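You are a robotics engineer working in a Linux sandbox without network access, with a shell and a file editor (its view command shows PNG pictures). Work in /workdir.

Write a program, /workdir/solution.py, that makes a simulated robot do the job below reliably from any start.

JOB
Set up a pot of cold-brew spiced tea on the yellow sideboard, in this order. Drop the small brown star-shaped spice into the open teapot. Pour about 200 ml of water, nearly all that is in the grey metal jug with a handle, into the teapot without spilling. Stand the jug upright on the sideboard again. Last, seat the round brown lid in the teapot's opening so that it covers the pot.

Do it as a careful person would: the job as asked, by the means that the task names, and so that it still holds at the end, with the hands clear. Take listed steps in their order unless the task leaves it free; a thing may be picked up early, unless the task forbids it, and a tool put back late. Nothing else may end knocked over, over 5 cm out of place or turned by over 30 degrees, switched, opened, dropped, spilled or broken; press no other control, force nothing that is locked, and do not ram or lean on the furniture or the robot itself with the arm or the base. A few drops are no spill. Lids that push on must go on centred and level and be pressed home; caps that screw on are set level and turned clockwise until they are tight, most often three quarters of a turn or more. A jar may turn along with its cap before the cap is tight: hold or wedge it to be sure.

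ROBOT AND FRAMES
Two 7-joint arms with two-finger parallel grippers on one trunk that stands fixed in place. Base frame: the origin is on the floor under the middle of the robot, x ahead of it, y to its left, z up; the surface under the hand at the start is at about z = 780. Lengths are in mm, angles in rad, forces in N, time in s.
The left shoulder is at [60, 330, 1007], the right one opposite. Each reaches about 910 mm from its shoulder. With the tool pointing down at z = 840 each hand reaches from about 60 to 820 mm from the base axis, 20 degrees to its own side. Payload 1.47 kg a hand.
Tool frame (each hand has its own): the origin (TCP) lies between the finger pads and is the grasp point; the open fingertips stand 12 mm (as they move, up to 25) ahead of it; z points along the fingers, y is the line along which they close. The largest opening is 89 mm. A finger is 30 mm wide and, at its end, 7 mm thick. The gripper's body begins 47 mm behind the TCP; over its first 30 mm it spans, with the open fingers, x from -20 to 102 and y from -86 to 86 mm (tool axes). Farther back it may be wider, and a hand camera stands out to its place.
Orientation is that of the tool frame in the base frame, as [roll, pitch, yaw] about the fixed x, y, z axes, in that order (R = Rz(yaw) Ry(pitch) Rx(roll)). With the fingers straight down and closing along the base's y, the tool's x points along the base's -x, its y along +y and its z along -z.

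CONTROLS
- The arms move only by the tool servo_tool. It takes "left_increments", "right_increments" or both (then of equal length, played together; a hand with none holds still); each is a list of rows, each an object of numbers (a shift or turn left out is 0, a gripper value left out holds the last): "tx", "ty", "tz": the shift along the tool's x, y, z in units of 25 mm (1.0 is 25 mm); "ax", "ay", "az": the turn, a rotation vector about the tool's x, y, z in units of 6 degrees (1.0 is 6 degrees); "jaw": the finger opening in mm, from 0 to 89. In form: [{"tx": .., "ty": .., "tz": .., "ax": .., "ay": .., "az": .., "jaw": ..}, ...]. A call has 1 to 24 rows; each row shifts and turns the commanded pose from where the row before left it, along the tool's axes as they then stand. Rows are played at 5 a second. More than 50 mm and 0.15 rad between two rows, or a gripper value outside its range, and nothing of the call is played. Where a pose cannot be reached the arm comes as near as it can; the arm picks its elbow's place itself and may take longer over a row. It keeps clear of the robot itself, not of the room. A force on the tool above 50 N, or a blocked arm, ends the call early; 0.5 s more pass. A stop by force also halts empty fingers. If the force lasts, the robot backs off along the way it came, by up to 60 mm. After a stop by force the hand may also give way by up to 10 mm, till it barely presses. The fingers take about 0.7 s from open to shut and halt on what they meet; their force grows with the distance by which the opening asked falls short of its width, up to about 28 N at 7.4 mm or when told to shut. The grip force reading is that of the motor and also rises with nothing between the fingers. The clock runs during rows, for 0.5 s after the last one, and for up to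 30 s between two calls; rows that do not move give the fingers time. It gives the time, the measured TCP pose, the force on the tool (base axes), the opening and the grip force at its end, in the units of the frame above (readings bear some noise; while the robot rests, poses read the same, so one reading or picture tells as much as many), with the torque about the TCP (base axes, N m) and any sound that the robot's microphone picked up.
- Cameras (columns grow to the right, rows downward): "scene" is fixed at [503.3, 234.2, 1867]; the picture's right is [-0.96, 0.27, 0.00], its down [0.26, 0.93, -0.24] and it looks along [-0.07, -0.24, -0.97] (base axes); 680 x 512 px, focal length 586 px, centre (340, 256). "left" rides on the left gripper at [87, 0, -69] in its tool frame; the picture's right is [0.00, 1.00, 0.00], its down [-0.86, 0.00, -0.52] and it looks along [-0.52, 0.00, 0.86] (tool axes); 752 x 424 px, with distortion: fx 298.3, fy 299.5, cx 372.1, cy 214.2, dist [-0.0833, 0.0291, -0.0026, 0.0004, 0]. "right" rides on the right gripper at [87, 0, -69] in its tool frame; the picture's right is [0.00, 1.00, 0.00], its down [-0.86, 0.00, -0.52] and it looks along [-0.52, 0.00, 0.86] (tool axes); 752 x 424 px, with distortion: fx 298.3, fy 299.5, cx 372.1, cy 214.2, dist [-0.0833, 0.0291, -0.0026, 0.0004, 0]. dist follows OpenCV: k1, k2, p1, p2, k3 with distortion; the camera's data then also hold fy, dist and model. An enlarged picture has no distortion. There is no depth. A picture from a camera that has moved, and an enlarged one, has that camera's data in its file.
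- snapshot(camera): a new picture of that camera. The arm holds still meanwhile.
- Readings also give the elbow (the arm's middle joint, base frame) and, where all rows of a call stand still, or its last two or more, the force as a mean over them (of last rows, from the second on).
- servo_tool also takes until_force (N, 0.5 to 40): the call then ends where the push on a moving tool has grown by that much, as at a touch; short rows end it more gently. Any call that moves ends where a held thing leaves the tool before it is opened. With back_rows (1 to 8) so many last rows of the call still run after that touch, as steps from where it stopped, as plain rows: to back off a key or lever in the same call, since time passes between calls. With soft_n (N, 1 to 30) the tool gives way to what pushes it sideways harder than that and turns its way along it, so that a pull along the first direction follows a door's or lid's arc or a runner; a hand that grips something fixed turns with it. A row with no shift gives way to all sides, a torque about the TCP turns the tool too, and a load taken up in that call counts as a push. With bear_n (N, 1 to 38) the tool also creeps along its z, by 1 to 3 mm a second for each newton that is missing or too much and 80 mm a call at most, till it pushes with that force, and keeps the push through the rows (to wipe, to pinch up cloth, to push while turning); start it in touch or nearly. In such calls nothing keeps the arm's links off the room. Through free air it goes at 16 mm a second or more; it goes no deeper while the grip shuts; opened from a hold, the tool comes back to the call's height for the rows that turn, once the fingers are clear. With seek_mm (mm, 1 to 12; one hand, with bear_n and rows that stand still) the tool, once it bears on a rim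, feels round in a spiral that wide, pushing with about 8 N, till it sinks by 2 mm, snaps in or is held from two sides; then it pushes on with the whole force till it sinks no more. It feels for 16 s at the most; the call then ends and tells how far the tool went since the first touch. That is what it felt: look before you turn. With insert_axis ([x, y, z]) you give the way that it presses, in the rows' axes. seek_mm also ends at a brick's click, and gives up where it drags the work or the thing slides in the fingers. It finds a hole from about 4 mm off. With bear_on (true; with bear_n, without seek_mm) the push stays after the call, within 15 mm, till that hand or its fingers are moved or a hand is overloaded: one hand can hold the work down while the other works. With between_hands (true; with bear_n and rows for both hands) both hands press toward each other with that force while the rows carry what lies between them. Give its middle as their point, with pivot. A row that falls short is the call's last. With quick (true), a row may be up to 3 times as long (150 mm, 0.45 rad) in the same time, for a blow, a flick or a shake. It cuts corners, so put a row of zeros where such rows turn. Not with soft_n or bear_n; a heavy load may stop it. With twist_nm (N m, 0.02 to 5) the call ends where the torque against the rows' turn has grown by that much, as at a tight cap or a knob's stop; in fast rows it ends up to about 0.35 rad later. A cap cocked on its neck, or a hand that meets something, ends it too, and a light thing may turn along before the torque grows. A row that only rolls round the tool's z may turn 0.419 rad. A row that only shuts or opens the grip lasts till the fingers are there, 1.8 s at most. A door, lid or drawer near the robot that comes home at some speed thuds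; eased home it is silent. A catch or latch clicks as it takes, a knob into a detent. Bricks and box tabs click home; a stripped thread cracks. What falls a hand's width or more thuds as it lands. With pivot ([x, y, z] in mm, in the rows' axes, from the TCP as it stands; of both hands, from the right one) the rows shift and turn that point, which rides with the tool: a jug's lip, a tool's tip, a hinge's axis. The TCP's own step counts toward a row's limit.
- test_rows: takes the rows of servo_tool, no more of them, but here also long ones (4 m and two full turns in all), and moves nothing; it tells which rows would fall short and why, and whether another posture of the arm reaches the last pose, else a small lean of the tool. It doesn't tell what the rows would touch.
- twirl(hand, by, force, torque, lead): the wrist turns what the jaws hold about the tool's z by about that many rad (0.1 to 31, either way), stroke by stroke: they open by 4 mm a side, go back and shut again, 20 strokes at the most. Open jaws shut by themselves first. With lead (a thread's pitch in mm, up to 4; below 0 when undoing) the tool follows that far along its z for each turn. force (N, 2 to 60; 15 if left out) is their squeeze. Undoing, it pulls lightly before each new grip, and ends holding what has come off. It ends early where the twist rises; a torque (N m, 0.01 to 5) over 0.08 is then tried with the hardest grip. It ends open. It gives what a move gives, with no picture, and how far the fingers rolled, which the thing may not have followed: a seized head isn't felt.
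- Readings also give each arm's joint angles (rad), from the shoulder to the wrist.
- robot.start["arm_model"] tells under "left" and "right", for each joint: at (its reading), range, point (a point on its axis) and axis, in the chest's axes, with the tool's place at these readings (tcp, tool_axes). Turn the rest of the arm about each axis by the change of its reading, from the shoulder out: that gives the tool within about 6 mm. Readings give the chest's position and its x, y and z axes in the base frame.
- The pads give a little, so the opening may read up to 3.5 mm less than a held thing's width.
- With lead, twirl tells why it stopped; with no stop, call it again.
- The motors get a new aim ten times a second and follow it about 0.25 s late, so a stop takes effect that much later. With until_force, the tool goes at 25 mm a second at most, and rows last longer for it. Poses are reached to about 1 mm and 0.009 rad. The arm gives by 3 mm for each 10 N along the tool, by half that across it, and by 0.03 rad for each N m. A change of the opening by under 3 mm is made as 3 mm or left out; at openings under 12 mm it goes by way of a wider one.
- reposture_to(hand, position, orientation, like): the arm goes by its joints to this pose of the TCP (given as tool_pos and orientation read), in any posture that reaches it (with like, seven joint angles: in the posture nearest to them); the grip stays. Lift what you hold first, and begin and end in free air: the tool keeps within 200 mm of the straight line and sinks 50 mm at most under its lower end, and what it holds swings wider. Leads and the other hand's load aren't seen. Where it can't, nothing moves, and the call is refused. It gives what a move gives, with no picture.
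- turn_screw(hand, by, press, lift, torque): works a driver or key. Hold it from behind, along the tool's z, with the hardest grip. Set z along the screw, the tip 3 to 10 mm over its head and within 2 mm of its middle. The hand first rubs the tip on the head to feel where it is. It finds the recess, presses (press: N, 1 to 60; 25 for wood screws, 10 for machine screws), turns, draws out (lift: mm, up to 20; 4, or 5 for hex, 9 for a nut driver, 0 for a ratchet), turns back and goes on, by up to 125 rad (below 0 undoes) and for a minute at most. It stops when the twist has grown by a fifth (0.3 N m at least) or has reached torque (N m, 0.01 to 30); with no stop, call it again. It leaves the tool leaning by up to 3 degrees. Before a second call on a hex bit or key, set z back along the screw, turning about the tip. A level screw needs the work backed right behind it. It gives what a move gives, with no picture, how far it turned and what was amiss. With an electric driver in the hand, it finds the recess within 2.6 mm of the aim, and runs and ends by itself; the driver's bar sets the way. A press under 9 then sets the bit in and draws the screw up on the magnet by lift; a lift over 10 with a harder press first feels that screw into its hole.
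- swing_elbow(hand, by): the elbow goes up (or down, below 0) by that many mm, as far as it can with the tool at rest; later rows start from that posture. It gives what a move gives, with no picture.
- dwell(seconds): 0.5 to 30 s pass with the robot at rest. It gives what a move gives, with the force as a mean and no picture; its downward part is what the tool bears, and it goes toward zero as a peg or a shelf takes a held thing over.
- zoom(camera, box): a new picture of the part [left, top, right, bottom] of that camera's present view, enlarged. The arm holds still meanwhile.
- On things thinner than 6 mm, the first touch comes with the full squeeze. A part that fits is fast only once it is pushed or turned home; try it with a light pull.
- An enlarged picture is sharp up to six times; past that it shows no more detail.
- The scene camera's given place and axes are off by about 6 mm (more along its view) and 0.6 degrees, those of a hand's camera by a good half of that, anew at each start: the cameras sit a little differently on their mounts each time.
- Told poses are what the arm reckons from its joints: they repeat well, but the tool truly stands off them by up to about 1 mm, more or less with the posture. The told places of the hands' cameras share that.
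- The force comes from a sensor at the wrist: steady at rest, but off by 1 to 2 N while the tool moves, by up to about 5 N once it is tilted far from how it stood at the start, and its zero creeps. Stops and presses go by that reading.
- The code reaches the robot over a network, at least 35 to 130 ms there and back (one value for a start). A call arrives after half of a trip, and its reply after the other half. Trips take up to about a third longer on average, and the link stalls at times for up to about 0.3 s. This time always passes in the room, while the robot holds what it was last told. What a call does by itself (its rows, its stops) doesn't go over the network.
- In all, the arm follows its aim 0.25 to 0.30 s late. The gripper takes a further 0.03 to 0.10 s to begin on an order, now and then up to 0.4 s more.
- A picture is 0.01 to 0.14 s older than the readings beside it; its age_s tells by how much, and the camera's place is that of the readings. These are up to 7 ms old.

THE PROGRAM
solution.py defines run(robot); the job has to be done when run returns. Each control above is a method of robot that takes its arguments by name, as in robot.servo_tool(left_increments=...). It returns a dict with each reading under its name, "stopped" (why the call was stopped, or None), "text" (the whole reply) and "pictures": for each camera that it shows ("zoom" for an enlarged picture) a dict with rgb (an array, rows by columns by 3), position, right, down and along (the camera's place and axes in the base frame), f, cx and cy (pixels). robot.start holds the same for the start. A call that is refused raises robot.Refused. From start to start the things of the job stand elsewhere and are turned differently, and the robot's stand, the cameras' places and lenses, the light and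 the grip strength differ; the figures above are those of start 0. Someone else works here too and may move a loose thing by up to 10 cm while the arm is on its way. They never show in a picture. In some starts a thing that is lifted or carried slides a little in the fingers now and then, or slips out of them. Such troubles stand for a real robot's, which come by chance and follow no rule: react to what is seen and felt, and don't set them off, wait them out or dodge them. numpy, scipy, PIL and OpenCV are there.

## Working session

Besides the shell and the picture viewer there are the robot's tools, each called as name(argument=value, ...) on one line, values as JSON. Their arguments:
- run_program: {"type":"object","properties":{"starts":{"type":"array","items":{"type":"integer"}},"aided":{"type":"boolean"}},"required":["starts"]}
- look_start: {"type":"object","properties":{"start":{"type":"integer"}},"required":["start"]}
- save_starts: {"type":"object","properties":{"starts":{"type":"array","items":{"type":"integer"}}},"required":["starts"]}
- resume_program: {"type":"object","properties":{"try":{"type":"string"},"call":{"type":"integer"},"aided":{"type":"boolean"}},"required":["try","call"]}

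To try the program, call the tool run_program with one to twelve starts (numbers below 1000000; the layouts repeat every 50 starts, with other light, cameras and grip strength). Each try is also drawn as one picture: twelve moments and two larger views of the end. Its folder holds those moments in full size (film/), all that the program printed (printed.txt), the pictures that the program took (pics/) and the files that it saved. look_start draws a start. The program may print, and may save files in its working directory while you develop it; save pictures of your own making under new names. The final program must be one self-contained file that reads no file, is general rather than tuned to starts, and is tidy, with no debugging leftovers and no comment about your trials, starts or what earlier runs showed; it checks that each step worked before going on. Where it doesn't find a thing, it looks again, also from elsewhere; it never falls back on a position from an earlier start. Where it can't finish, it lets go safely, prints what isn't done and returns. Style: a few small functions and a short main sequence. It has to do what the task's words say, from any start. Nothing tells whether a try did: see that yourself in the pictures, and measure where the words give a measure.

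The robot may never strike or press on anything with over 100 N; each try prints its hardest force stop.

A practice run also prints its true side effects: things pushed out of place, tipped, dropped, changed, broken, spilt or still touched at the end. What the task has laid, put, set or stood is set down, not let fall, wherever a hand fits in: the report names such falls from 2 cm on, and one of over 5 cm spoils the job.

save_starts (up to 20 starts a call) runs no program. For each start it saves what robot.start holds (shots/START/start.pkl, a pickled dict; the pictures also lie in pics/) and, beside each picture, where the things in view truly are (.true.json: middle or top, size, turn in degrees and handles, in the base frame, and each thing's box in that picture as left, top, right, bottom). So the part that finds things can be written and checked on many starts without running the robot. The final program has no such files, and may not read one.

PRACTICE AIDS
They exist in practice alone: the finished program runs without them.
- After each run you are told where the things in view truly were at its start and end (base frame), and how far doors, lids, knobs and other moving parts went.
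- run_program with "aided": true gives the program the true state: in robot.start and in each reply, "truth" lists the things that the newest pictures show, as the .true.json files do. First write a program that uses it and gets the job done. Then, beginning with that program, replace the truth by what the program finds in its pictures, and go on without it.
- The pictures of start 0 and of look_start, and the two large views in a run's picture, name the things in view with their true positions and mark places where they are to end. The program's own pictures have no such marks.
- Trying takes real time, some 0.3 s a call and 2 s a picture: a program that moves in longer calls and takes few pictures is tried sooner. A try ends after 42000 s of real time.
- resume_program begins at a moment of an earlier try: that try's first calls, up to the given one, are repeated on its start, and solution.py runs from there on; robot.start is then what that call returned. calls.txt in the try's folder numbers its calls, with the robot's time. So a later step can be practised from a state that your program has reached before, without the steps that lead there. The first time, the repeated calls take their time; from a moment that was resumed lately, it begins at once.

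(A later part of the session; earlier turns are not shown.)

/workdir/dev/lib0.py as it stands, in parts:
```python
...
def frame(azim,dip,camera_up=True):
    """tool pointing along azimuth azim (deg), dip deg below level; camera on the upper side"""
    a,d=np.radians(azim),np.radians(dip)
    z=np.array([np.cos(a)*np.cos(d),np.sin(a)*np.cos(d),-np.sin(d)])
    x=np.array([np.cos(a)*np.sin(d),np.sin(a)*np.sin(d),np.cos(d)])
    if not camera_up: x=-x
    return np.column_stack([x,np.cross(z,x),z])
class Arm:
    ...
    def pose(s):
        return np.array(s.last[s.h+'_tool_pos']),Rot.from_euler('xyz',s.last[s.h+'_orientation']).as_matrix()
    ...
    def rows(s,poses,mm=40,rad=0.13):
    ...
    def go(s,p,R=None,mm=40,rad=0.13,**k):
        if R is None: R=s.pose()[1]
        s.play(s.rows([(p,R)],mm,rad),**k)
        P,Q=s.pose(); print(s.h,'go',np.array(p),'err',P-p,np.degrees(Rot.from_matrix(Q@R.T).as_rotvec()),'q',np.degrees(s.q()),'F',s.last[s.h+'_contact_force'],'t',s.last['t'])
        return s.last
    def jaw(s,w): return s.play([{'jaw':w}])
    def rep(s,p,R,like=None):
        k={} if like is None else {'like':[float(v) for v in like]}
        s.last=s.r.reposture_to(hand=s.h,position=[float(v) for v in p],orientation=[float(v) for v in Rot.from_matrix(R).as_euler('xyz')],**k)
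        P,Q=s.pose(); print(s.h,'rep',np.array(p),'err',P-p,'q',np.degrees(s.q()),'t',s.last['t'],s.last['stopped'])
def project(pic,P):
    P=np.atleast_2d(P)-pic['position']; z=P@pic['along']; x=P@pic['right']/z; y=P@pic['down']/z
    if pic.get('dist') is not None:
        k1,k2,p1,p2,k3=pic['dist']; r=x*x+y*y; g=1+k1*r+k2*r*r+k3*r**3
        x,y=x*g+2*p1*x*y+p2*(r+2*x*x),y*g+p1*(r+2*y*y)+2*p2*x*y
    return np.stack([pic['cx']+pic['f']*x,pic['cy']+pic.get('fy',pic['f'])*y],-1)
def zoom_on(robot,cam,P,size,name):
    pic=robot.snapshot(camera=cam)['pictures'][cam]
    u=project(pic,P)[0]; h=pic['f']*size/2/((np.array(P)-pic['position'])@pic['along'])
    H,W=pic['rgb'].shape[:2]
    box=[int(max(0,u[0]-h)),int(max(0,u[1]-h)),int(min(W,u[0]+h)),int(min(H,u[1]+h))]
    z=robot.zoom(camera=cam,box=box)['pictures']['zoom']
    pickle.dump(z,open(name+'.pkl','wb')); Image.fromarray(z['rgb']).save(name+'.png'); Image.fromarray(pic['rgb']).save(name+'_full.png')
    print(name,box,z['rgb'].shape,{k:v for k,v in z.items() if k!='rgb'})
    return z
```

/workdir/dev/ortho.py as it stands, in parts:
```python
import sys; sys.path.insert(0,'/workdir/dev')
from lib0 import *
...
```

View /tmp/m.png

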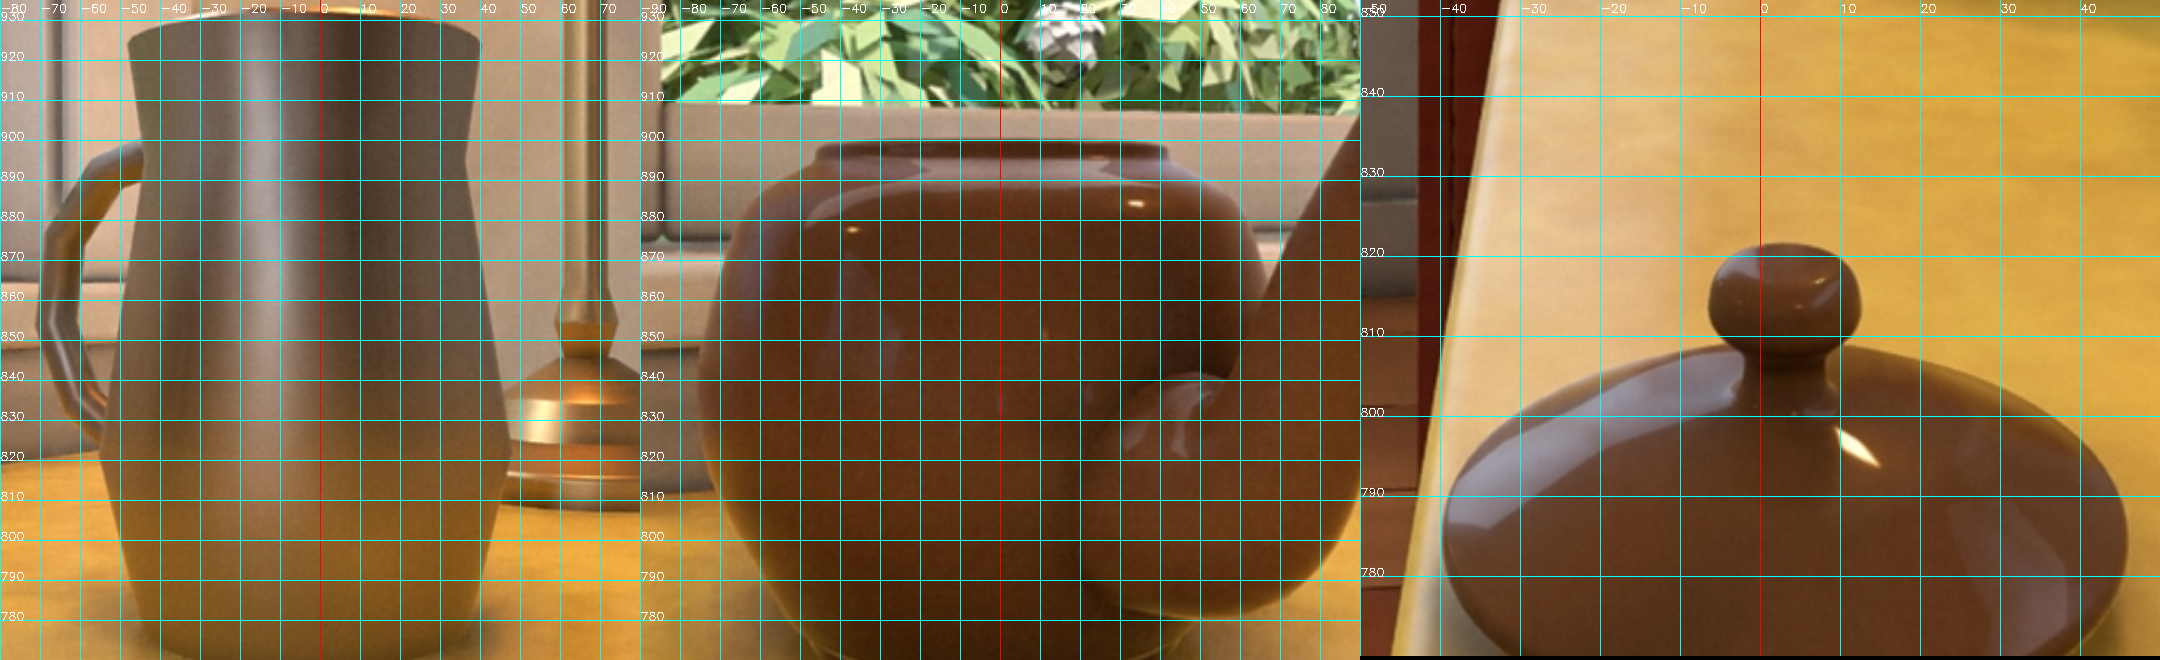

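```bash
cd /workdir/runs/003_start12; python3 - <<'E'
import sys,json; sys.path.insert(0,'/workdir/dev')
from lib0 import *
L=lambda n: pickle.load(open(n+'.pkl','rb'))
def top(pic,c,z,half=100,k=3):
    X,Y=np.meshgrid(np.arange(-half,half,1/k),np.arange(half,-half,-1/k))
    P=np.stack([X+c[0],Y+c[1],0*X+z],-1)
    uv=project(pic,P.reshape(-1,3)).reshape(*X.shape,2).astype(np.float32)-0.5
    im=cv2.remap(pic['rgb'],uv[...,0],uv[...,1],cv2.INTER_LINEAR)
    for u in range(-half,half,20):
        cv2.line(im,((u+half)*k,0),((u+half)*k,im.shape[0]),(0,255,255) if u else (255,0,0),1); cv2.putText(im,str(u),((u+half)*k,12),0,0.4,(255,255,255))
        cv2.line(im,(0,(u+half)*k),(im.shape[0],(u+half)*k),(0,255,255) if u else (255,0,0),1)
    return im
d=pickle.load(open('/workdir/shots/12/start.pkl','rb'))['pictures']
c=(515.7,-196.3)
ims=[top(p,c,921) for p in (L('jug_top'),d['right'],d['left'],d['scene'])]
d=pickle.load(open('/workdir/shots/8/start.pkl','rb'))['pictures']
c=(292-23.5*np.cos(1.396),-255-23.5*np.sin(1.396))
d2=pickle.load(open('/workdir/shots/1/start.pkl','rb'))['pictures']
c2=(396+23.4,-115-2.5)
ims2=[top(d['right'],c,921)]+[top(p,c2,921) for p in (d2['right'],d2['left'],d2['scene'])]
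Image.fromarray(np.vstack([np.hstack(ims),np.hstack(ims2)])).resize((1800,900)).save('/tmp/m.png')
E
```

```text
(no output)
```

View /tmp/m.png

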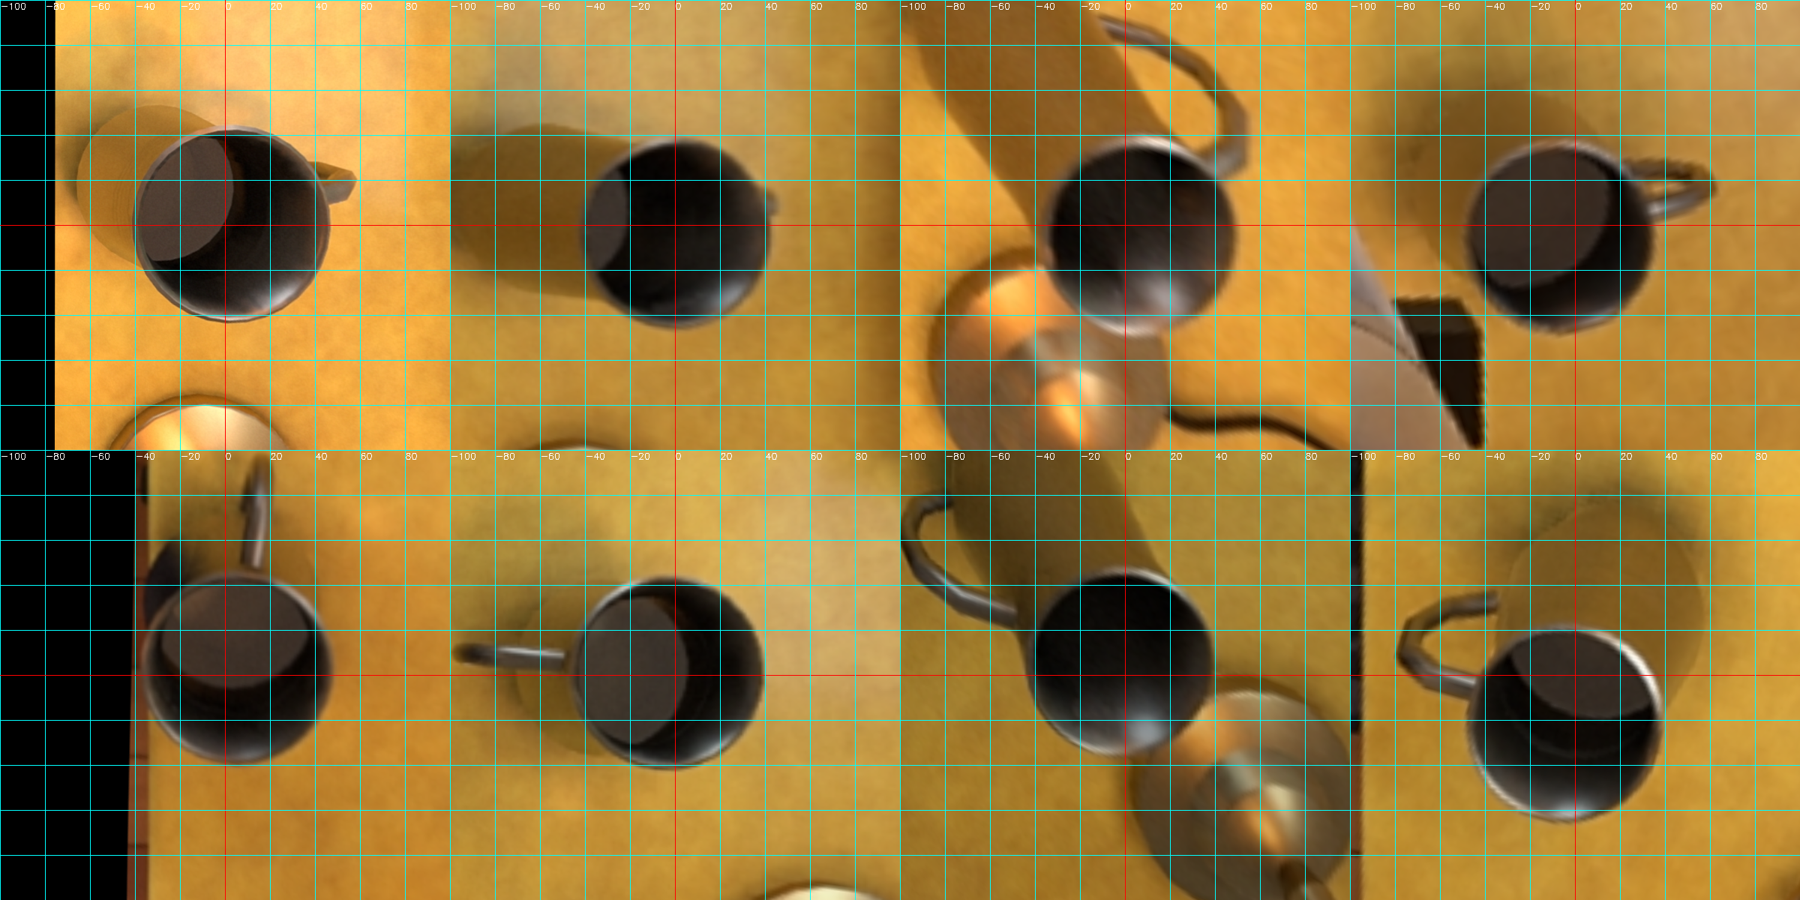

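```bash
cd /workdir; cat > dev/kin.py <<'E'
class Kin:
    def __init__(s,start,hand):
        m=start['arm_model'][hand]; s.at=np.array(m['at']); s.rng=np.array(m['range'])
        C=np.array(start['chest axes']).T; c=np.array(start['chest position'])
        s.pt=np.array(m['point'])@C.T+c; s.ax=np.array(m['axis'])@C.T; s.ax/=np.linalg.norm(s.ax,axis=1)[:,None]
        s.tcp=C@np.array(m['tcp'])+c; s.R=C@np.array(m['tool_axes']).T
    def fk(s,q):
        R=np.eye(3); t=np.zeros(3); P=[];A=[]
        for Q,p,a in zip(Rot.from_rotvec(s.ax*(q-s.at)[:,None]).as_matrix(),s.pt,s.ax):
            P.append(R@p+t); A.append(R@a)
            t=t+R@(p-Q@p); R=R@Q
        return R@s.tcp+t,R@s.R,np.array(P),np.array(A)
    def ik(s,p,R,q,n=60):
        q=q.copy()
        for i in range(n):
            P,Q,pts,ax=s.fk(q)
            e=np.r_[(p-P)/300,Rot.from_matrix(R@Q.T).as_rotvec()]
            if np.abs(e).max()<1e-3: return q
            J=np.vstack([np.cross(ax,P-pts).T/300,ax.T])
            d=J.T@np.linalg.solve(J@J.T+1e-3*np.eye(6),e)
            q=np.clip(q+d*min(1,0.3/np.abs(d).max()),s.rng[:,0]+.03,s.rng[:,1]-.03)
        return None
E
cat dev/lib0.py dev/kin.py > solution.py; cat >> solution.py <<'E'
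def truth(rep,name):
    return [t for t in rep['truth'] if t['name']==name][0]
def run(robot):
    print(robot.start.get('truth'))
    R=Arm(robot,'right'); L=Arm(robot,'left'); K=Kin(robot.start,'right')
    j=truth(robot.start,'pewter jug'); a=np.radians(j['yaw']); c=np.array(j['centre'])-23.5*np.array([np.cos(a),np.sin(a),0]); c[2]=893
    L.go([300,330,1200])
    F=frame(25,45); h=np.array([np.cos(.436),np.sin(.436),0])
    q=R.q(); q[6]+=np.pi
    pre=c-60*h+[0,0,130]
    q=K.ik(pre,F,q); print(np.degrees(q))
    R.rep(pre,F,q)
    t=robot.test_rows(right_increments=R.rows([(c-60*h,F),(c-6*h,F)],mm=500,rad=3)); print(t)
    R.go(c-70*h)
    pickle.dump(robot.snapshot(camera='right')['pictures']['right'],open('pre.pkl','wb'))
    R.go(c-8*h,mm=8,until_force=8); print(R.last['text'])
    zoom_on(robot,'scene',c,330,'g1')
    R.jaw(0); print(R.last['text'])
    robot.snapshot(camera='right')
    print(robot.dwell(seconds=2)['right_contact_force'])
    R.go(c-8*h+[0,0,30],mm=8)
    d=robot.dwell(seconds=2); print(d['text'])
    s=robot.snapshot(camera='right'); print(truth(s,'pewter jug'))
    zoom_on(robot,'scene',c,330,'g2')
E
```

```text
(no output)
```

run_program(starts=[1], aided=true)

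```text
start 1: the program ran to its end; ended at 19 s after 16 calls; force stops 0; side effects: pewter jug is still touched; picture: runs/004_start1/film.png
truly, at the start (base frame, mm): star anise middle [373.0, 99.0, 784.0], turned -48.0 degrees; teapot middle [664.0, 71.0, 839.0], turned -48.0 degrees; pewter jug middle [396.0, -115.0, 850.0], turned 174.0 degrees; yellow sideboard top top [555.0, 355.0, 780.0], turned -90.0 degrees; teapot lid middle [336.0, 225.0, 800.0], turned -151.0 degrees; right buffet lamp middle [560.0, -320.0, 1180.0], turned -180.0 degrees; parsley plant middle [500.0, 380.0, 889.0], turned -90.0 degrees
truly, at the end (base frame, mm): star anise middle [373.0, 99.0, 784.0], turned -48.0 degrees; teapot middle [664.0, 71.0, 839.0], turned -48.0 degrees; pewter jug middle [399.0, -115.0, 879.0], turned 176.0 degrees; teapot lid middle [336.0, 225.0, 800.0], turned -151.0 degrees; right buffet lamp middle [560.0, -320.0, 1180.0], turned -180.0 degrees; yellow sideboard ring drawer middle [461.0, -182.0, 664.0], slid to 0.0 (shut 0.0, open 323.0); parsley plant middle [500.0, 380.0, 889.0], turned -90.0 degrees; right buffet lamp cord middle [720.0, -373.0, 786.0]
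truly, parts that move: yellow sideboard ring drawer slides from 0 (shut) to 323 (open) mm: 0 at the start, 0 to 0 on the way, 0 at the end
.0, 0.0], [0.0, 0.0, 1.0]]
g1 [244, 0, 475, 207] (512, 680, 3) {'position': array([ 576.1,  332. , 1808.2]), 'right': array([-1. ,  0.3,  0. ]), 'down': array([ 0.3,  0.9, -0.2]), 'along': array([-0.1, -0.2, -1. ]), 'f': 1739.7, 'cx': 291.8, 'cy': 633.2, 'age_s': 0.065}
t: 12.6
left_tool_pos: [299.6, 329.4, 1200.1]
left_orientation: [3.142, 0.0, -3.141]
left_contact_force: [0.2, 0.1, -0.4]
left_mean force: [0.07, -0.01, -0.18]
left_wrist_torque: [-0.01, 0.04, 0.01]
left_grip_width: 88.8
left_gripper_force: 0.0
left_joint angles: [1.072, -0.848, -0.452, 1.901, -0.37, 2.009, -2.543]
left_elbow: [-9.8, 506.0, 1236.3]
right_tool_pos: [413.6, -121.5, 895.0]
right_orientation: [-3.136, -0.785, 0.431]
right_contact_force: [1.7, -1.3, 0.5]
right_mean force: [0.61, -1.92, 1.02]
right_wrist_torque: [-0.02, 0.2, 0.05]
right_grip_width: 80.8
right_gripper_force: 27.8
right_joint angles: [-0.293, -0.342, 0.728, 2.971, -0.468, -0.41, 0.578]
right_elbow: [11.1, -279.2, 1296.1]
right joints allow a turn about the tool's z of: [3.491, -4.887]
chest position: [-0.1, 0.1, 1007.2]
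chest axes: [[1.0, 0.0, 0.0], [0.0, 1.0, 0.0], [0.0, 0.0, 1.0]]
[1.6, -0.7, -0.1]
right go [ 412.1 -120.8  923. ] err [-0.  -0.1 -0.4] [-0.1  0.3  0. ] q [  2.  -23.8  19.7 168.3 -39.9 -14.2  41.3] F [0.9, 0.0, -6.8] t 16.6
t: 19.2
left_tool_pos: [300.1, 329.5, 1199.9]
left_orientation: [3.142, 0.0, -3.141]
left_contact_force: [0.0, 0.1, -0.2]
left_mean force: [0.1, 0.0, -0.31]
left_wrist_torque: [-0.01, 0.0, 0.0]
left_grip_width: 88.8
left_gripper_force: 0.1
left_joint angles: [1.072, -0.846, -0.454, 1.901, -0.372, 2.007, -2.543]
left_elbow: [-9.8, 506.0, 1236.3]
right_tool_pos: [412.3, -120.9, 923.1]
right_orientation: [-3.136, -0.782, 0.431]
right_contact_force: [1.3, -0.1, -7.1]
right_mean force: [1.24, -0.15, -6.97]
right_wrist_torque: [-0.02, 0.14, 0.05]
right_grip_width: 80.8
right_gripper_force: 27.9
right_joint angles: [0.033, -0.415, 0.344, 2.937, -0.696, -0.248, 0.721]
right_elbow: [-14.0, -314.9, 1295.0]
chest position: [0.0, 0.1, 1007.2]
chest axes: [[1.0, 0.0, -0.0001], [0.0, 1.0, 0.0], [0.0001, 0.0, 1.0]]
{'name': 'pewter jug', 'centre': [399.0, -115.0, 879.0], 'size': [143.0, 96.0, 141.0], 'yaw': 176.0, 'tilt': 0, 'foot_top_z': [808.0, 949.0]}
g2 [244, 0, 475, 207] (512, 680, 3) {'position': array([ 576.1,  332. , 1808.2]), 'right': array([-1. ,  0.3,  0. ]), 'down': array([ 0.3,  0.9, -0.2]), 'along': array([-0.1, -0.2, -1. ]), 'f': 1739.7, 'cx': 291.8, 'cy': 633.2, 'age_s': 0.068}
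```

```bash
cd /workdir/runs/004_start1; sed -n '2,6p' printed.txt | cut -c1-900; grep -n "right go\|STOP" printed.txt; ls pics; python3 -c "
from PIL import Image
import numpy as np,glob
p=sorted(glob.glob('pics/*right.png'))
ims=[np.array(Image.open(a))[...,:3] for a in ['g1.png','g2.png',p[1],p[-1]]]
ims=[np.pad(i,((0,512-i.shape[0]),(0,752-i.shape[1]),(0,0))) for i in ims]
Image.fromarray(np.vstack([np.hstack(ims[i:i+2]) for i in range(0,4,2)])).save('/tmp/m.png')"
```

```text
left go [ 300  330 1200] err [-0.6  0.  -0.2] [-0.2 -0.1 -0. ] q [  61.4  -48.8  -25.9  109.   -21.3  115.  -145.8] F [0.1, -0.4, -0.3] t 1.5
[ 40.  -56.1  -9.6 168.8 -31.2  24.5  30. ]
right rep [ 365.  -142.8 1023. ] err [-0.4  0.4 -0.4] q [ 38.6 -56.   -7.7 169.1 -28.6  23.9  28.6] t 5.6 None
{'stopped': None, 'text': 'every row is in reach', 'every row is in reach': '', 'truth': [{'name': 'star anise', 'centre': [373.0, 99.0, 784.0], 'size': [32.0, 32.0, 8.0], 'yaw': -48.0, 'tilt': 0, 'foot_top_z': [780.0, 788.0]}, {'name': 'teapot', 'centre': [664.0, 71.0, 839.0], 'size': [253.0, 140.0, 119.0], 'yaw': -48.0, 'tilt': 0, 'foot_top_z': [780.0, 899.0], 'handles': [[745.0, -19.0, 848.0]]}, {'name': 'pewter jug', 'centre': [396.0, -115.0, 850.0], 'size': [143.0, 96.0, 141.0], 'yaw': 174.0, 'tilt': 0, 'foot_top_z': [780.0, 921.0]}, {'name': 'yellow sideboard top', 'top': [555.0, 355.0, 780.0], 'size': [1580.0, 420.0], 'yaw': -90.0}, {'name': 'teapot lid', 'centre': [336.0, 225.0, 800.0], 'size': [86.0, 86.0, 40.0], 'yaw': -151.0, 'tilt': 0, 'foot_top_z': [780.0, 820.0], 'handles': [[336.0, 225.0, 816.0]]}, {'name': 'right buffet lamp', 'centre': [560.0, -320.0, 1180.0], 'size': [2
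right go [ 355.9 -147.   893. ] err [-1.5  0.4 -0.9] [0.3 0.6 0.3] q [  0.8 -33.3  20.5 181.1 -41.4 -20.   42.9] F [-0.8, 0.4, 0.7] t 7.3
6:right go [ 355.9 -147.   893. ] err [-1.5  0.4 -0.9] [0.3 0.6 0.3] q [  0.8 -33.3  20.5 181.1 -41.4 -20.   42.9] F [-0.8, 0.4, 0.7] t 7.3
7:right go [ 412.1 -120.8  893. ] err [ 1.4 -0.2  1.8] [-0.2 -0.2 -0.1] q [-16.7 -19.5  41.6 170.1 -27.1 -23.3  33.2] F [1.0, -0.2, 0.2] t 10.5
52:right go [ 412.1 -120.8  923. ] err [-0.  -0.1 -0.4] [-0.1  0.3  0. ] q [  2.  -23.8  19.7 168.3 -39.9 -14.2  41.3] F [0.9, 0.0, -6.8] t 16.6
000_left.json
000_left.png
000_right.json
000_right.png
000_scene.json
000_scene.png
006_right.json
006_right.png
008_scene.json
008_scene.png
009_zoom.json
009_zoom.png
011_right.json
011_right.png
016_right.json
016_right.png
017_scene.json
017_scene.png
018_zoom.json
018_zoom.png
```

View /tmp/m.png

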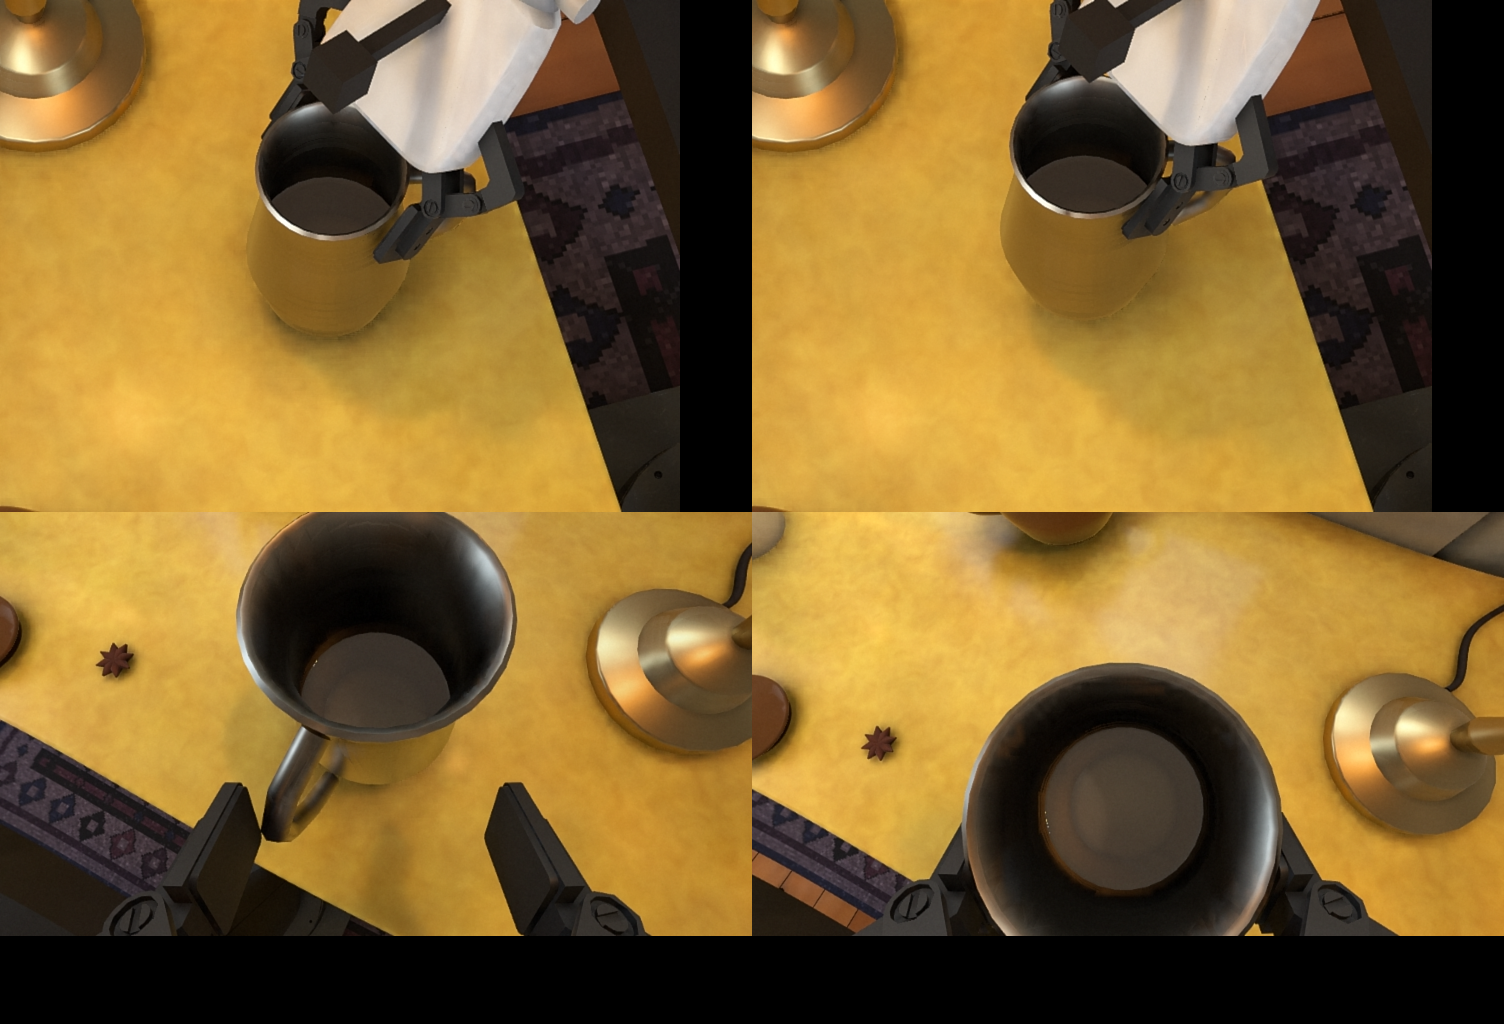

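View /workdir/runs/004_start1/film.png

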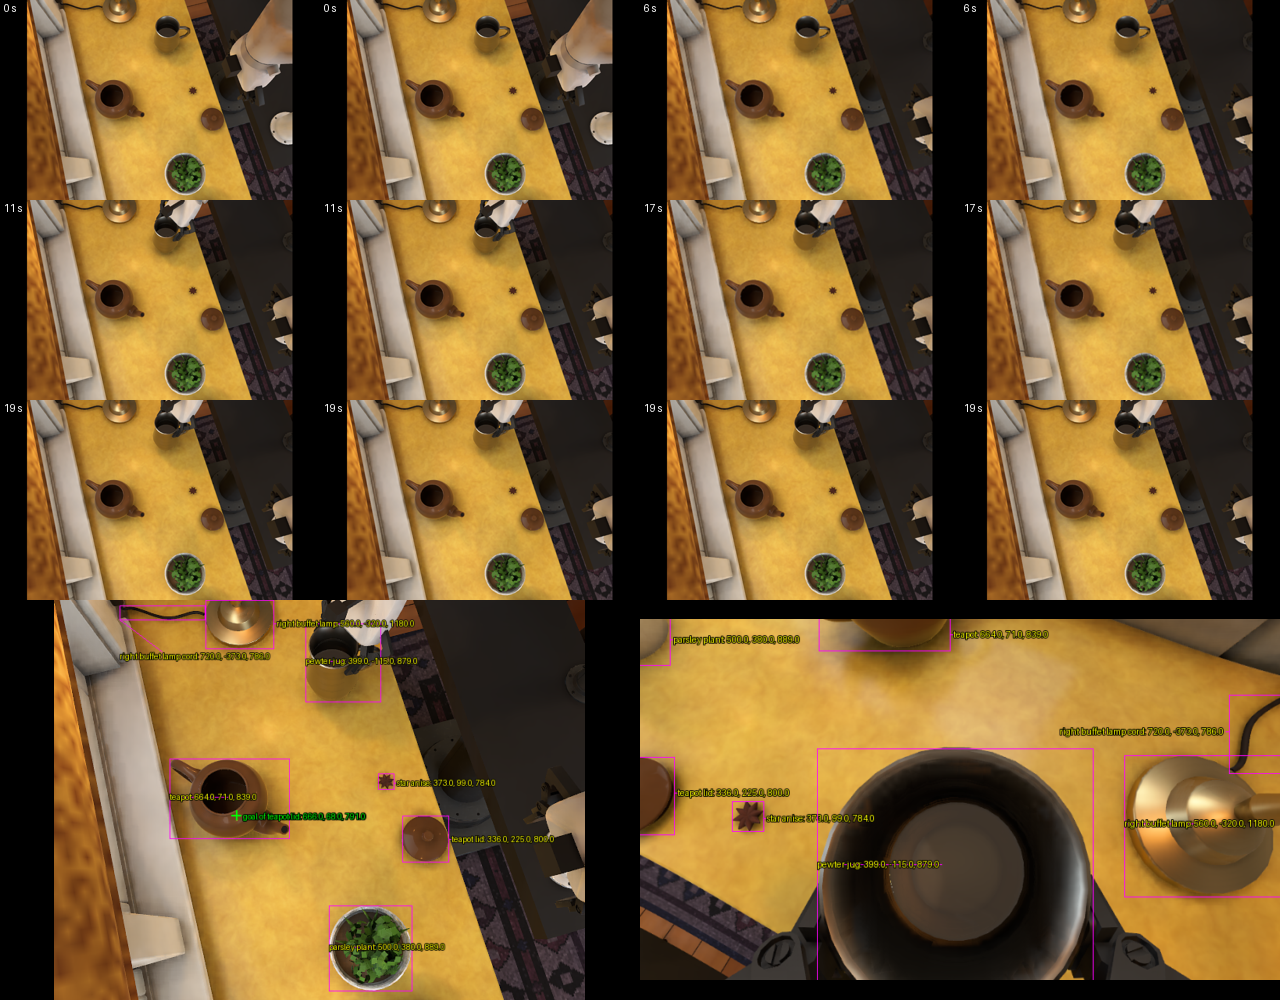

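```bash
cd /workdir; cat dev/lib0.py dev/kin.py > solution.py; cat >> solution.py <<'E'
def truth(rep,name):
    return ([t for t in rep['truth'] if t['name']==name]+[None])[0]
def run(robot):
    R=Arm(robot,'right'); R.last=robot.dwell(seconds=1)
    p,F=R.pose(); h=np.array([np.cos(.436),np.sin(.436),0])
    lip=F.T@(50*h+[0,0,29])
    R.go(p+[0,0,90],mm=20)
    p=R.pose()[0]
    R.go(p+[40,40,20],frame(25,90),mm=20,rad=.06)
    for az in (-15,-55,-95,-125): R.go([480,-50,1040],frame(az,90))
    u=np.array([np.cos(np.radians(-125)),np.sin(np.radians(-125)),0])
    tgt=np.array([666,68,899+35])-12*u
    R.go(tgt+[0,0,70]-frame(-125,90)@lip,frame(-125,90))
    for th in (45,60,65,70,75,80,85,90,95,100,105,110,45):
        G=frame(-125,45+th)
        R.go(tgt+[0,0,max(0,70-th)*2.6]-G@lip,G,mm=15,rad=.03 if th>60 else .08)
        d=robot.dwell(seconds=2)
        s=robot.snapshot(camera='right')
        print(th,d['right_mean force'],d['right_wrist_torque'],d['right_grip_width'],truth(s,'pewter jug'),truth(s,'teapot'),[l for l in d['text'].split('\n') if not l.startswith(('left','right','chest','t:'))])
        if th in (80,95): zoom_on(robot,'scene',tgt,330,'p%d'%th)
E
```

```text
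(no output)
```

resume_program(try="runs/004_start1", call=13, aided=true)

```text
start 1: the program ran to its end; ended at 93 s after 51 calls; force stops 0; side effects: spilled 41 ml or g; pewter jug was dropped, not set down; something was spilt; picture: runs/005_start1/film.png
truly, at the start (base frame, mm): star anise middle [373.0, 99.0, 784.0], turned -48.0 degrees; teapot middle [664.0, 71.0, 839.0], turned -48.0 degrees; pewter jug middle [396.0, -115.0, 850.0], turned 174.0 degrees; yellow sideboard top top [555.0, 355.0, 780.0], turned -90.0 degrees; teapot lid middle [336.0, 225.0, 800.0], turned -151.0 degrees; right buffet lamp middle [560.0, -320.0, 1180.0], turned -180.0 degrees; parsley plant middle [500.0, 380.0, 889.0], turned -90.0 degrees
truly, at the end (base frame, mm): star anise middle [373.0, 99.0, 784.0], turned -48.0 degrees; teapot middle [664.0, 71.0, 839.0], turned -48.0 degrees; pewter jug middle [398.0, -69.0, 850.0], turned -129.0 degrees; yellow sideboard top top [555.0, 355.0, 780.0], turned -90.0 degrees; teapot lid middle [336.0, 225.0, 800.0], turned -151.0 degrees; parsley plant middle [500.0, 380.0, 889.0], turned -90.0 degrees
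truly, parts that move: yellow sideboard ring drawer slides from 0 (shut) to 323 (open) mm: 0 at the start, 0 to 0 on the way, 0 at the end
.0, 'tilt': 0, 'foot_top_z': [780.0, 921.0]} {'name': 'teapot', 'centre': [664.0, 71.0, 839.0], 'size': [253.0, 140.0, 119.0], 'yaw': -48.0, 'tilt': 0, 'foot_top_z': [780.0, 899.0], 'handles': [[745.0, -19.0, 848.0]]} []
p95 [84, 130, 342, 388] (512, 680, 3) {'position': array([ 576.1,  332. , 1808.2]), 'right': array([-1. ,  0.3,  0. ]), 'down': array([ 0.3,  0.9, -0.2]), 'along': array([-0.1, -0.2, -1. ]), 'f': 1395.8, 'cx': 592.0, 'cy': 250.0, 'age_s': 0.082}
right go [684.3  94.4 988.2] err [28.  26.2 -7. ] [-20.2  15.1   0.8] q [ 30.8  79.9  -2.8  -3.2  15.9  76.5 155.5] F [0.7, -0.4, 0.4] t 75.3
100 [0.7, -0.47, 0.37] [0.05, 0.09, 0.05] 0.0 {'name': 'pewter jug', 'centre': [398.0, -69.0, 850.0], 'size': [143.0, 96.0, 141.0], 'yaw': -129.0, 'tilt': 0, 'foot_top_z': [780.0, 921.0]} {'name': 'teapot', 'centre': [664.0, 71.0, 839.0], 'size': [253.0, 140.0, 119.0], 'yaw': -48.0, 'tilt': 0, 'foot_top_z': [780.0, 899.0], 'handles': [[745.0, -19.0, 848.0]]} []
right go [681.5  90.4 989.8] err [31.6 29.8 -7.8] [-23.8  17.7   0.8] q [ 30.4  80.2  -5.7  -3.7  19.3  76.3 155.4] F [0.4, -0.3, 0.6] t 78.8
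105 [0.49, -0.34, 0.64] [-0.01, 0.09, 0.02] 0.0 {'name': 'pewter jug', 'centre': [398.0, -69.0, 850.0], 'size': [143.0, 96.0, 141.0], 'yaw': -129.0, 'tilt': 0, 'foot_top_z': [780.0, 921.0]} {'name': 'teapot', 'centre': [664.0, 71.0, 839.0], 'size': [253.0, 140.0, 119.0], 'yaw': -48.0, 'tilt': 0, 'foot_top_z': [780.0, 899.0], 'handles': [[745.0, -19.0, 848.0]]} []
right go [678.7  86.4 990.9] err [48.1 38.3  2.2] [-23.3  18.1   1.8] q [ 29.3  80.7  -6.8  -3.9  24.2  71.8 153.3] F [0.6, -0.3, 0.6] t 86.2
110 [0.71, -0.32, 0.7] [-0.03, 0.12, 0.05] 0.0 {'name': 'pewter jug', 'centre': [398.0, -69.0, 850.0], 'size': [143.0, 96.0, 141.0], 'yaw': -129.0, 'tilt': 0, 'foot_top_z': [780.0, 921.0]} {'name': 'teapot', 'centre': [664.0, 71.0, 839.0], 'size': [253.0, 140.0, 119.0], 'yaw': -48.0, 'tilt': 0, 'foot_top_z': [780.0, 899.0], 'handles': [[745.0, -19.0, 848.0]]} []
right go [ 704.8  123.7 1013.7] err [ 16.    1.  -17.7] [ 25.1 -15.3   0.8] q [ 32.3  62.5  -5.1  26.5  19.7  65.7 151. ] F [0.8, -0.2, 0.7] t 90.2
45 [0.55, -0.14, 0.6] [-0.01, 0.08, 0.02] 0.0 {'name': 'pewter jug', 'centre': [398.0, -69.0, 850.0], 'size': [143.0, 96.0, 141.0], 'yaw': -129.0, 'tilt': 0, 'foot_top_z': [780.0, 921.0]} {'name': 'teapot', 'centre': [664.0, 71.0, 839.0], 'size': [253.0, 140.0, 119.0], 'yaw': -48.0, 'tilt': 0, 'foot_top_z': [780.0, 899.0], 'handles': [[745.0, -19.0, 848.0]]} []
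```

```bash
cd /workdir/runs/005_start1; grep -v "^[0-9p]" printed.txt | cut -c1-260 | head -22; sed -n 12,24p calls.txt
```

```text
right go [ 412.2 -120.9 1013.3] err [-0.7 -0.2 -0.3] [-0.3 -0.3 -0.1] q [ 38.8 -39.  -11.8 161.9 -38.4  14.   35.5] F [1.6, -0.4, -6.8] t 22.4
STOPPED stopped in row 14 (right hand): the held thing left the tool; the commanded pose is now the measured one
right go [ 451.5  -81.1 1033. ] err [0.7 1.3 0.8] [-0.  -0.   0.2] q [ 58.6  -3.  -25.4 109.   -1.4  73.7   8.4] F [0.1, 0.2, 0.2] t 25.8
right go [ 480  -50 1040] err [ 0.1  0.  -0.2] [0.1 0.1 0.1] q [ 57.    5.5 -24.7  99.    2.5  76.1  46.8] F [0.0, 0.2, -0.1] t 27.7
right go [ 480  -50 1040] err [-0.1  0.2 -0.1] [ 0.1 -0.  -0.2] q [ 57.5   5.4 -25.1  99.1   2.5  75.9  87.1] F [0.1, -0.3, 0.0] t 29.5
right go [ 480  -50 1040] err [-0.3  0.5 -0.3] [-0.4  0.   0. ] q [ 58.    5.7 -25.5  98.8   2.2  76.3 127.1] F [0.1, 0.0, -0.1] t 31.3
right go [ 480  -50 1040] err [ 0.3 -0.4  0. ] [ 0.4 -0.2  0.2] q [ 58.3   5.1 -26.   99.6   2.6  75.4 156.5] F [-0.2, 0.0, -0.2] t 32.9
right go [ 704.8  123.7 1018.7] err [-95.8 -74.9   9. ] [0.1 0.  0.1] q [ 39.9  56.  -24.6  23.6  20.8 102.2 155.1] F [0.1, -0.4, -0.4] t 34.7
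right go [ 704.8  123.7 1013.7] err [-94.3 -74.7  13. ] [ 0.2 -0.1 -0. ] q [ 39.3  57.  -24.3  21.7  20.9 102.7 155.3] F [0.4, -0.1, -0.1] t 35.5
right go [701.5 119.1 988.6] err [-82.7 -62.9  33.4] [-10.4   7.4  -0.2] q [ 38.2  58.2 -21.1  20.4  19.2 100.6 156.3] F [0.3, -0.1, 0.1] t 39.1
right go [700.  116.9 979.9] err [-31.2 -23.6  14.9] [-5.1  3.7 -0.2] q [ 34.3  63.3  -6.9  18.6  11.6  85.7 157.4] F [0.8, -0.5, 0.2] t 44.0
right go [698.3 114.4 970.9] err [ 1.1  0.3 -0. ] [-0.3 -0.   0. ] q [ 31.7  79.3  -4.7  -2.9  14.2  80.6 157.2] F [0.4, -0.4, 0.6] t 49.4
right go [696.3 111.6 974.7] err [ 6.   4.6 -1.5] [-3.7  2.5 -0. ] q [ 31.6  78.8  -4.4  -2.   14.5  79.6 157. ] F [0.5, -0.5, 0.6] t 54.3
right go [694.2 108.6 978.1] err [11.5  9.2 -2.4] [-6.   4.9  0.7] q [ 31.2  79.5  -3.6  -2.8  15.2  78.6 156.1] F [0.7, -0.4, 0.5] t 58.7
right go [691.9 105.3 981.2] err [18.9 14.5 -1.2] [-8.3  6.7  0.7] q [ 30.9  80.1  -3.   -3.6  15.7  77.  155.7] F [0.6, -0.4, 0.7] t 64.2
right go [689.5 101.8 983.9] err [21.1 17.9 -3.2] [-12.4   9.4   0.7] q [ 30.9  79.9  -3.   -3.4  15.7  77.  155.7] F [0.7, -0.2, 0.7] t 67.7
right go [686.9  98.2 986.3] err [25.  21.2 -4.8] [-16.   12.1   0.7] q [ 30.7  80.2  -2.8  -3.8  15.9  76.7 155.6] F [0.6, -0.7, 0.5] t 71.2
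right go [684.3  94.4 988.2] err [28.  26.2 -7. ] [-20.2  15.1   0.8] q [ 30.8  79.9  -2.8  -3.2  15.9  76.5 155.5] F [0.7, -0.4, 0.4] t 75.3
right go [681.5  90.4 989.8] err [31.6 29.8 -7.8] [-23.8  17.7   0.8] q [ 30.4  80.2  -5.7  -3.7  19.3  76.3 155.4] F [0.4, -0.3, 0.6] t 78.8
right go [678.7  86.4 990.9] err [48.1 38.3  2.2] [-23.3  18.1   1.8] q [ 29.3  80.7  -6.8  -3.9  24.2  71.8 153.3] F [0.6, -0.3, 0.6] t 86.2
right go [ 704.8  123.7 1013.7] err [ 16.    1.  -17.7] [ 25.1 -15.3   0.8] q [ 32.3  62.5  -5.1  26.5  19.7  65.7 151. ] F [0.8, -0.2, 0.7] t 90.2
12 16.6 s servo_tool
13 19.2 s dwell
14 20.8 s dwell
15 22.4 s servo_tool
16 25.8 s servo_tool
17 27.7 s servo_tool
18 29.5 s servo_tool
19 31.3 s servo_tool
20 32.9 s servo_tool
21 34.7 s servo_tool
22 35.5 s servo_tool
23 38.0 s dwell
24 38.1 s snapshot
```

View /workdir/runs/005_start1/film.png

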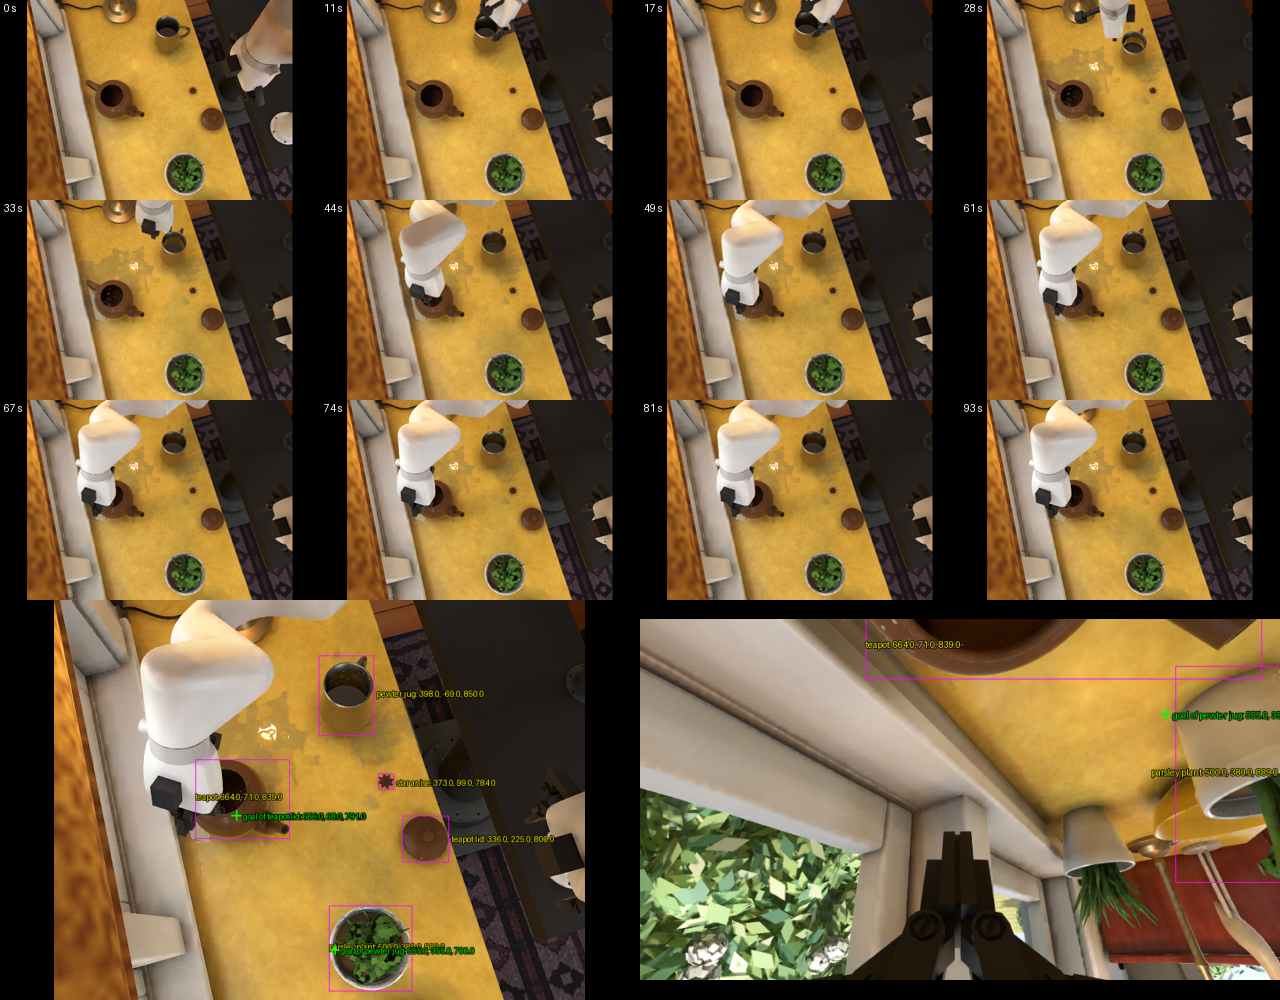

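```bash
cd /workdir; cat dev/lib0.py dev/kin.py > solution.py; cat >> solution.py <<'E'
def truth(rep,name):
    return ([t for t in rep['truth'] if t['name']==name]+[None])[0]
def run(robot):
    import io,contextlib
    R=Arm(robot,'right'); R.last=robot.dwell(seconds=1)
    p,F=R.pose(); h=np.array([np.cos(.436),np.sin(.436),0]); y=np.array([-h[1],h[0],0])
    p=p+[30,20,30]
    R.go(p,mm=10)
    for ax,angs in ((h,(15,30,45,60,0)),(y,(5,10,15,20,25,30,35,40,45,50))):
      for th in angs:
        G=Rot.from_rotvec(ax*np.radians(th)).as_matrix()@F
        with contextlib.redirect_stdout(io.StringIO()): R.go(p,G,rad=.04)
        d=robot.dwell(seconds=1)
        s=robot.snapshot(camera='right'); j=truth(s,'pewter jug')
        print(th,d['right_mean force'],d['right_wrist_torque'],d['right_grip_width'],j['centre'],j['yaw'],j['tilt'],R.last['stopped'])
        if d['right_grip_width']<60: return
E
```

```text
(no output)
```

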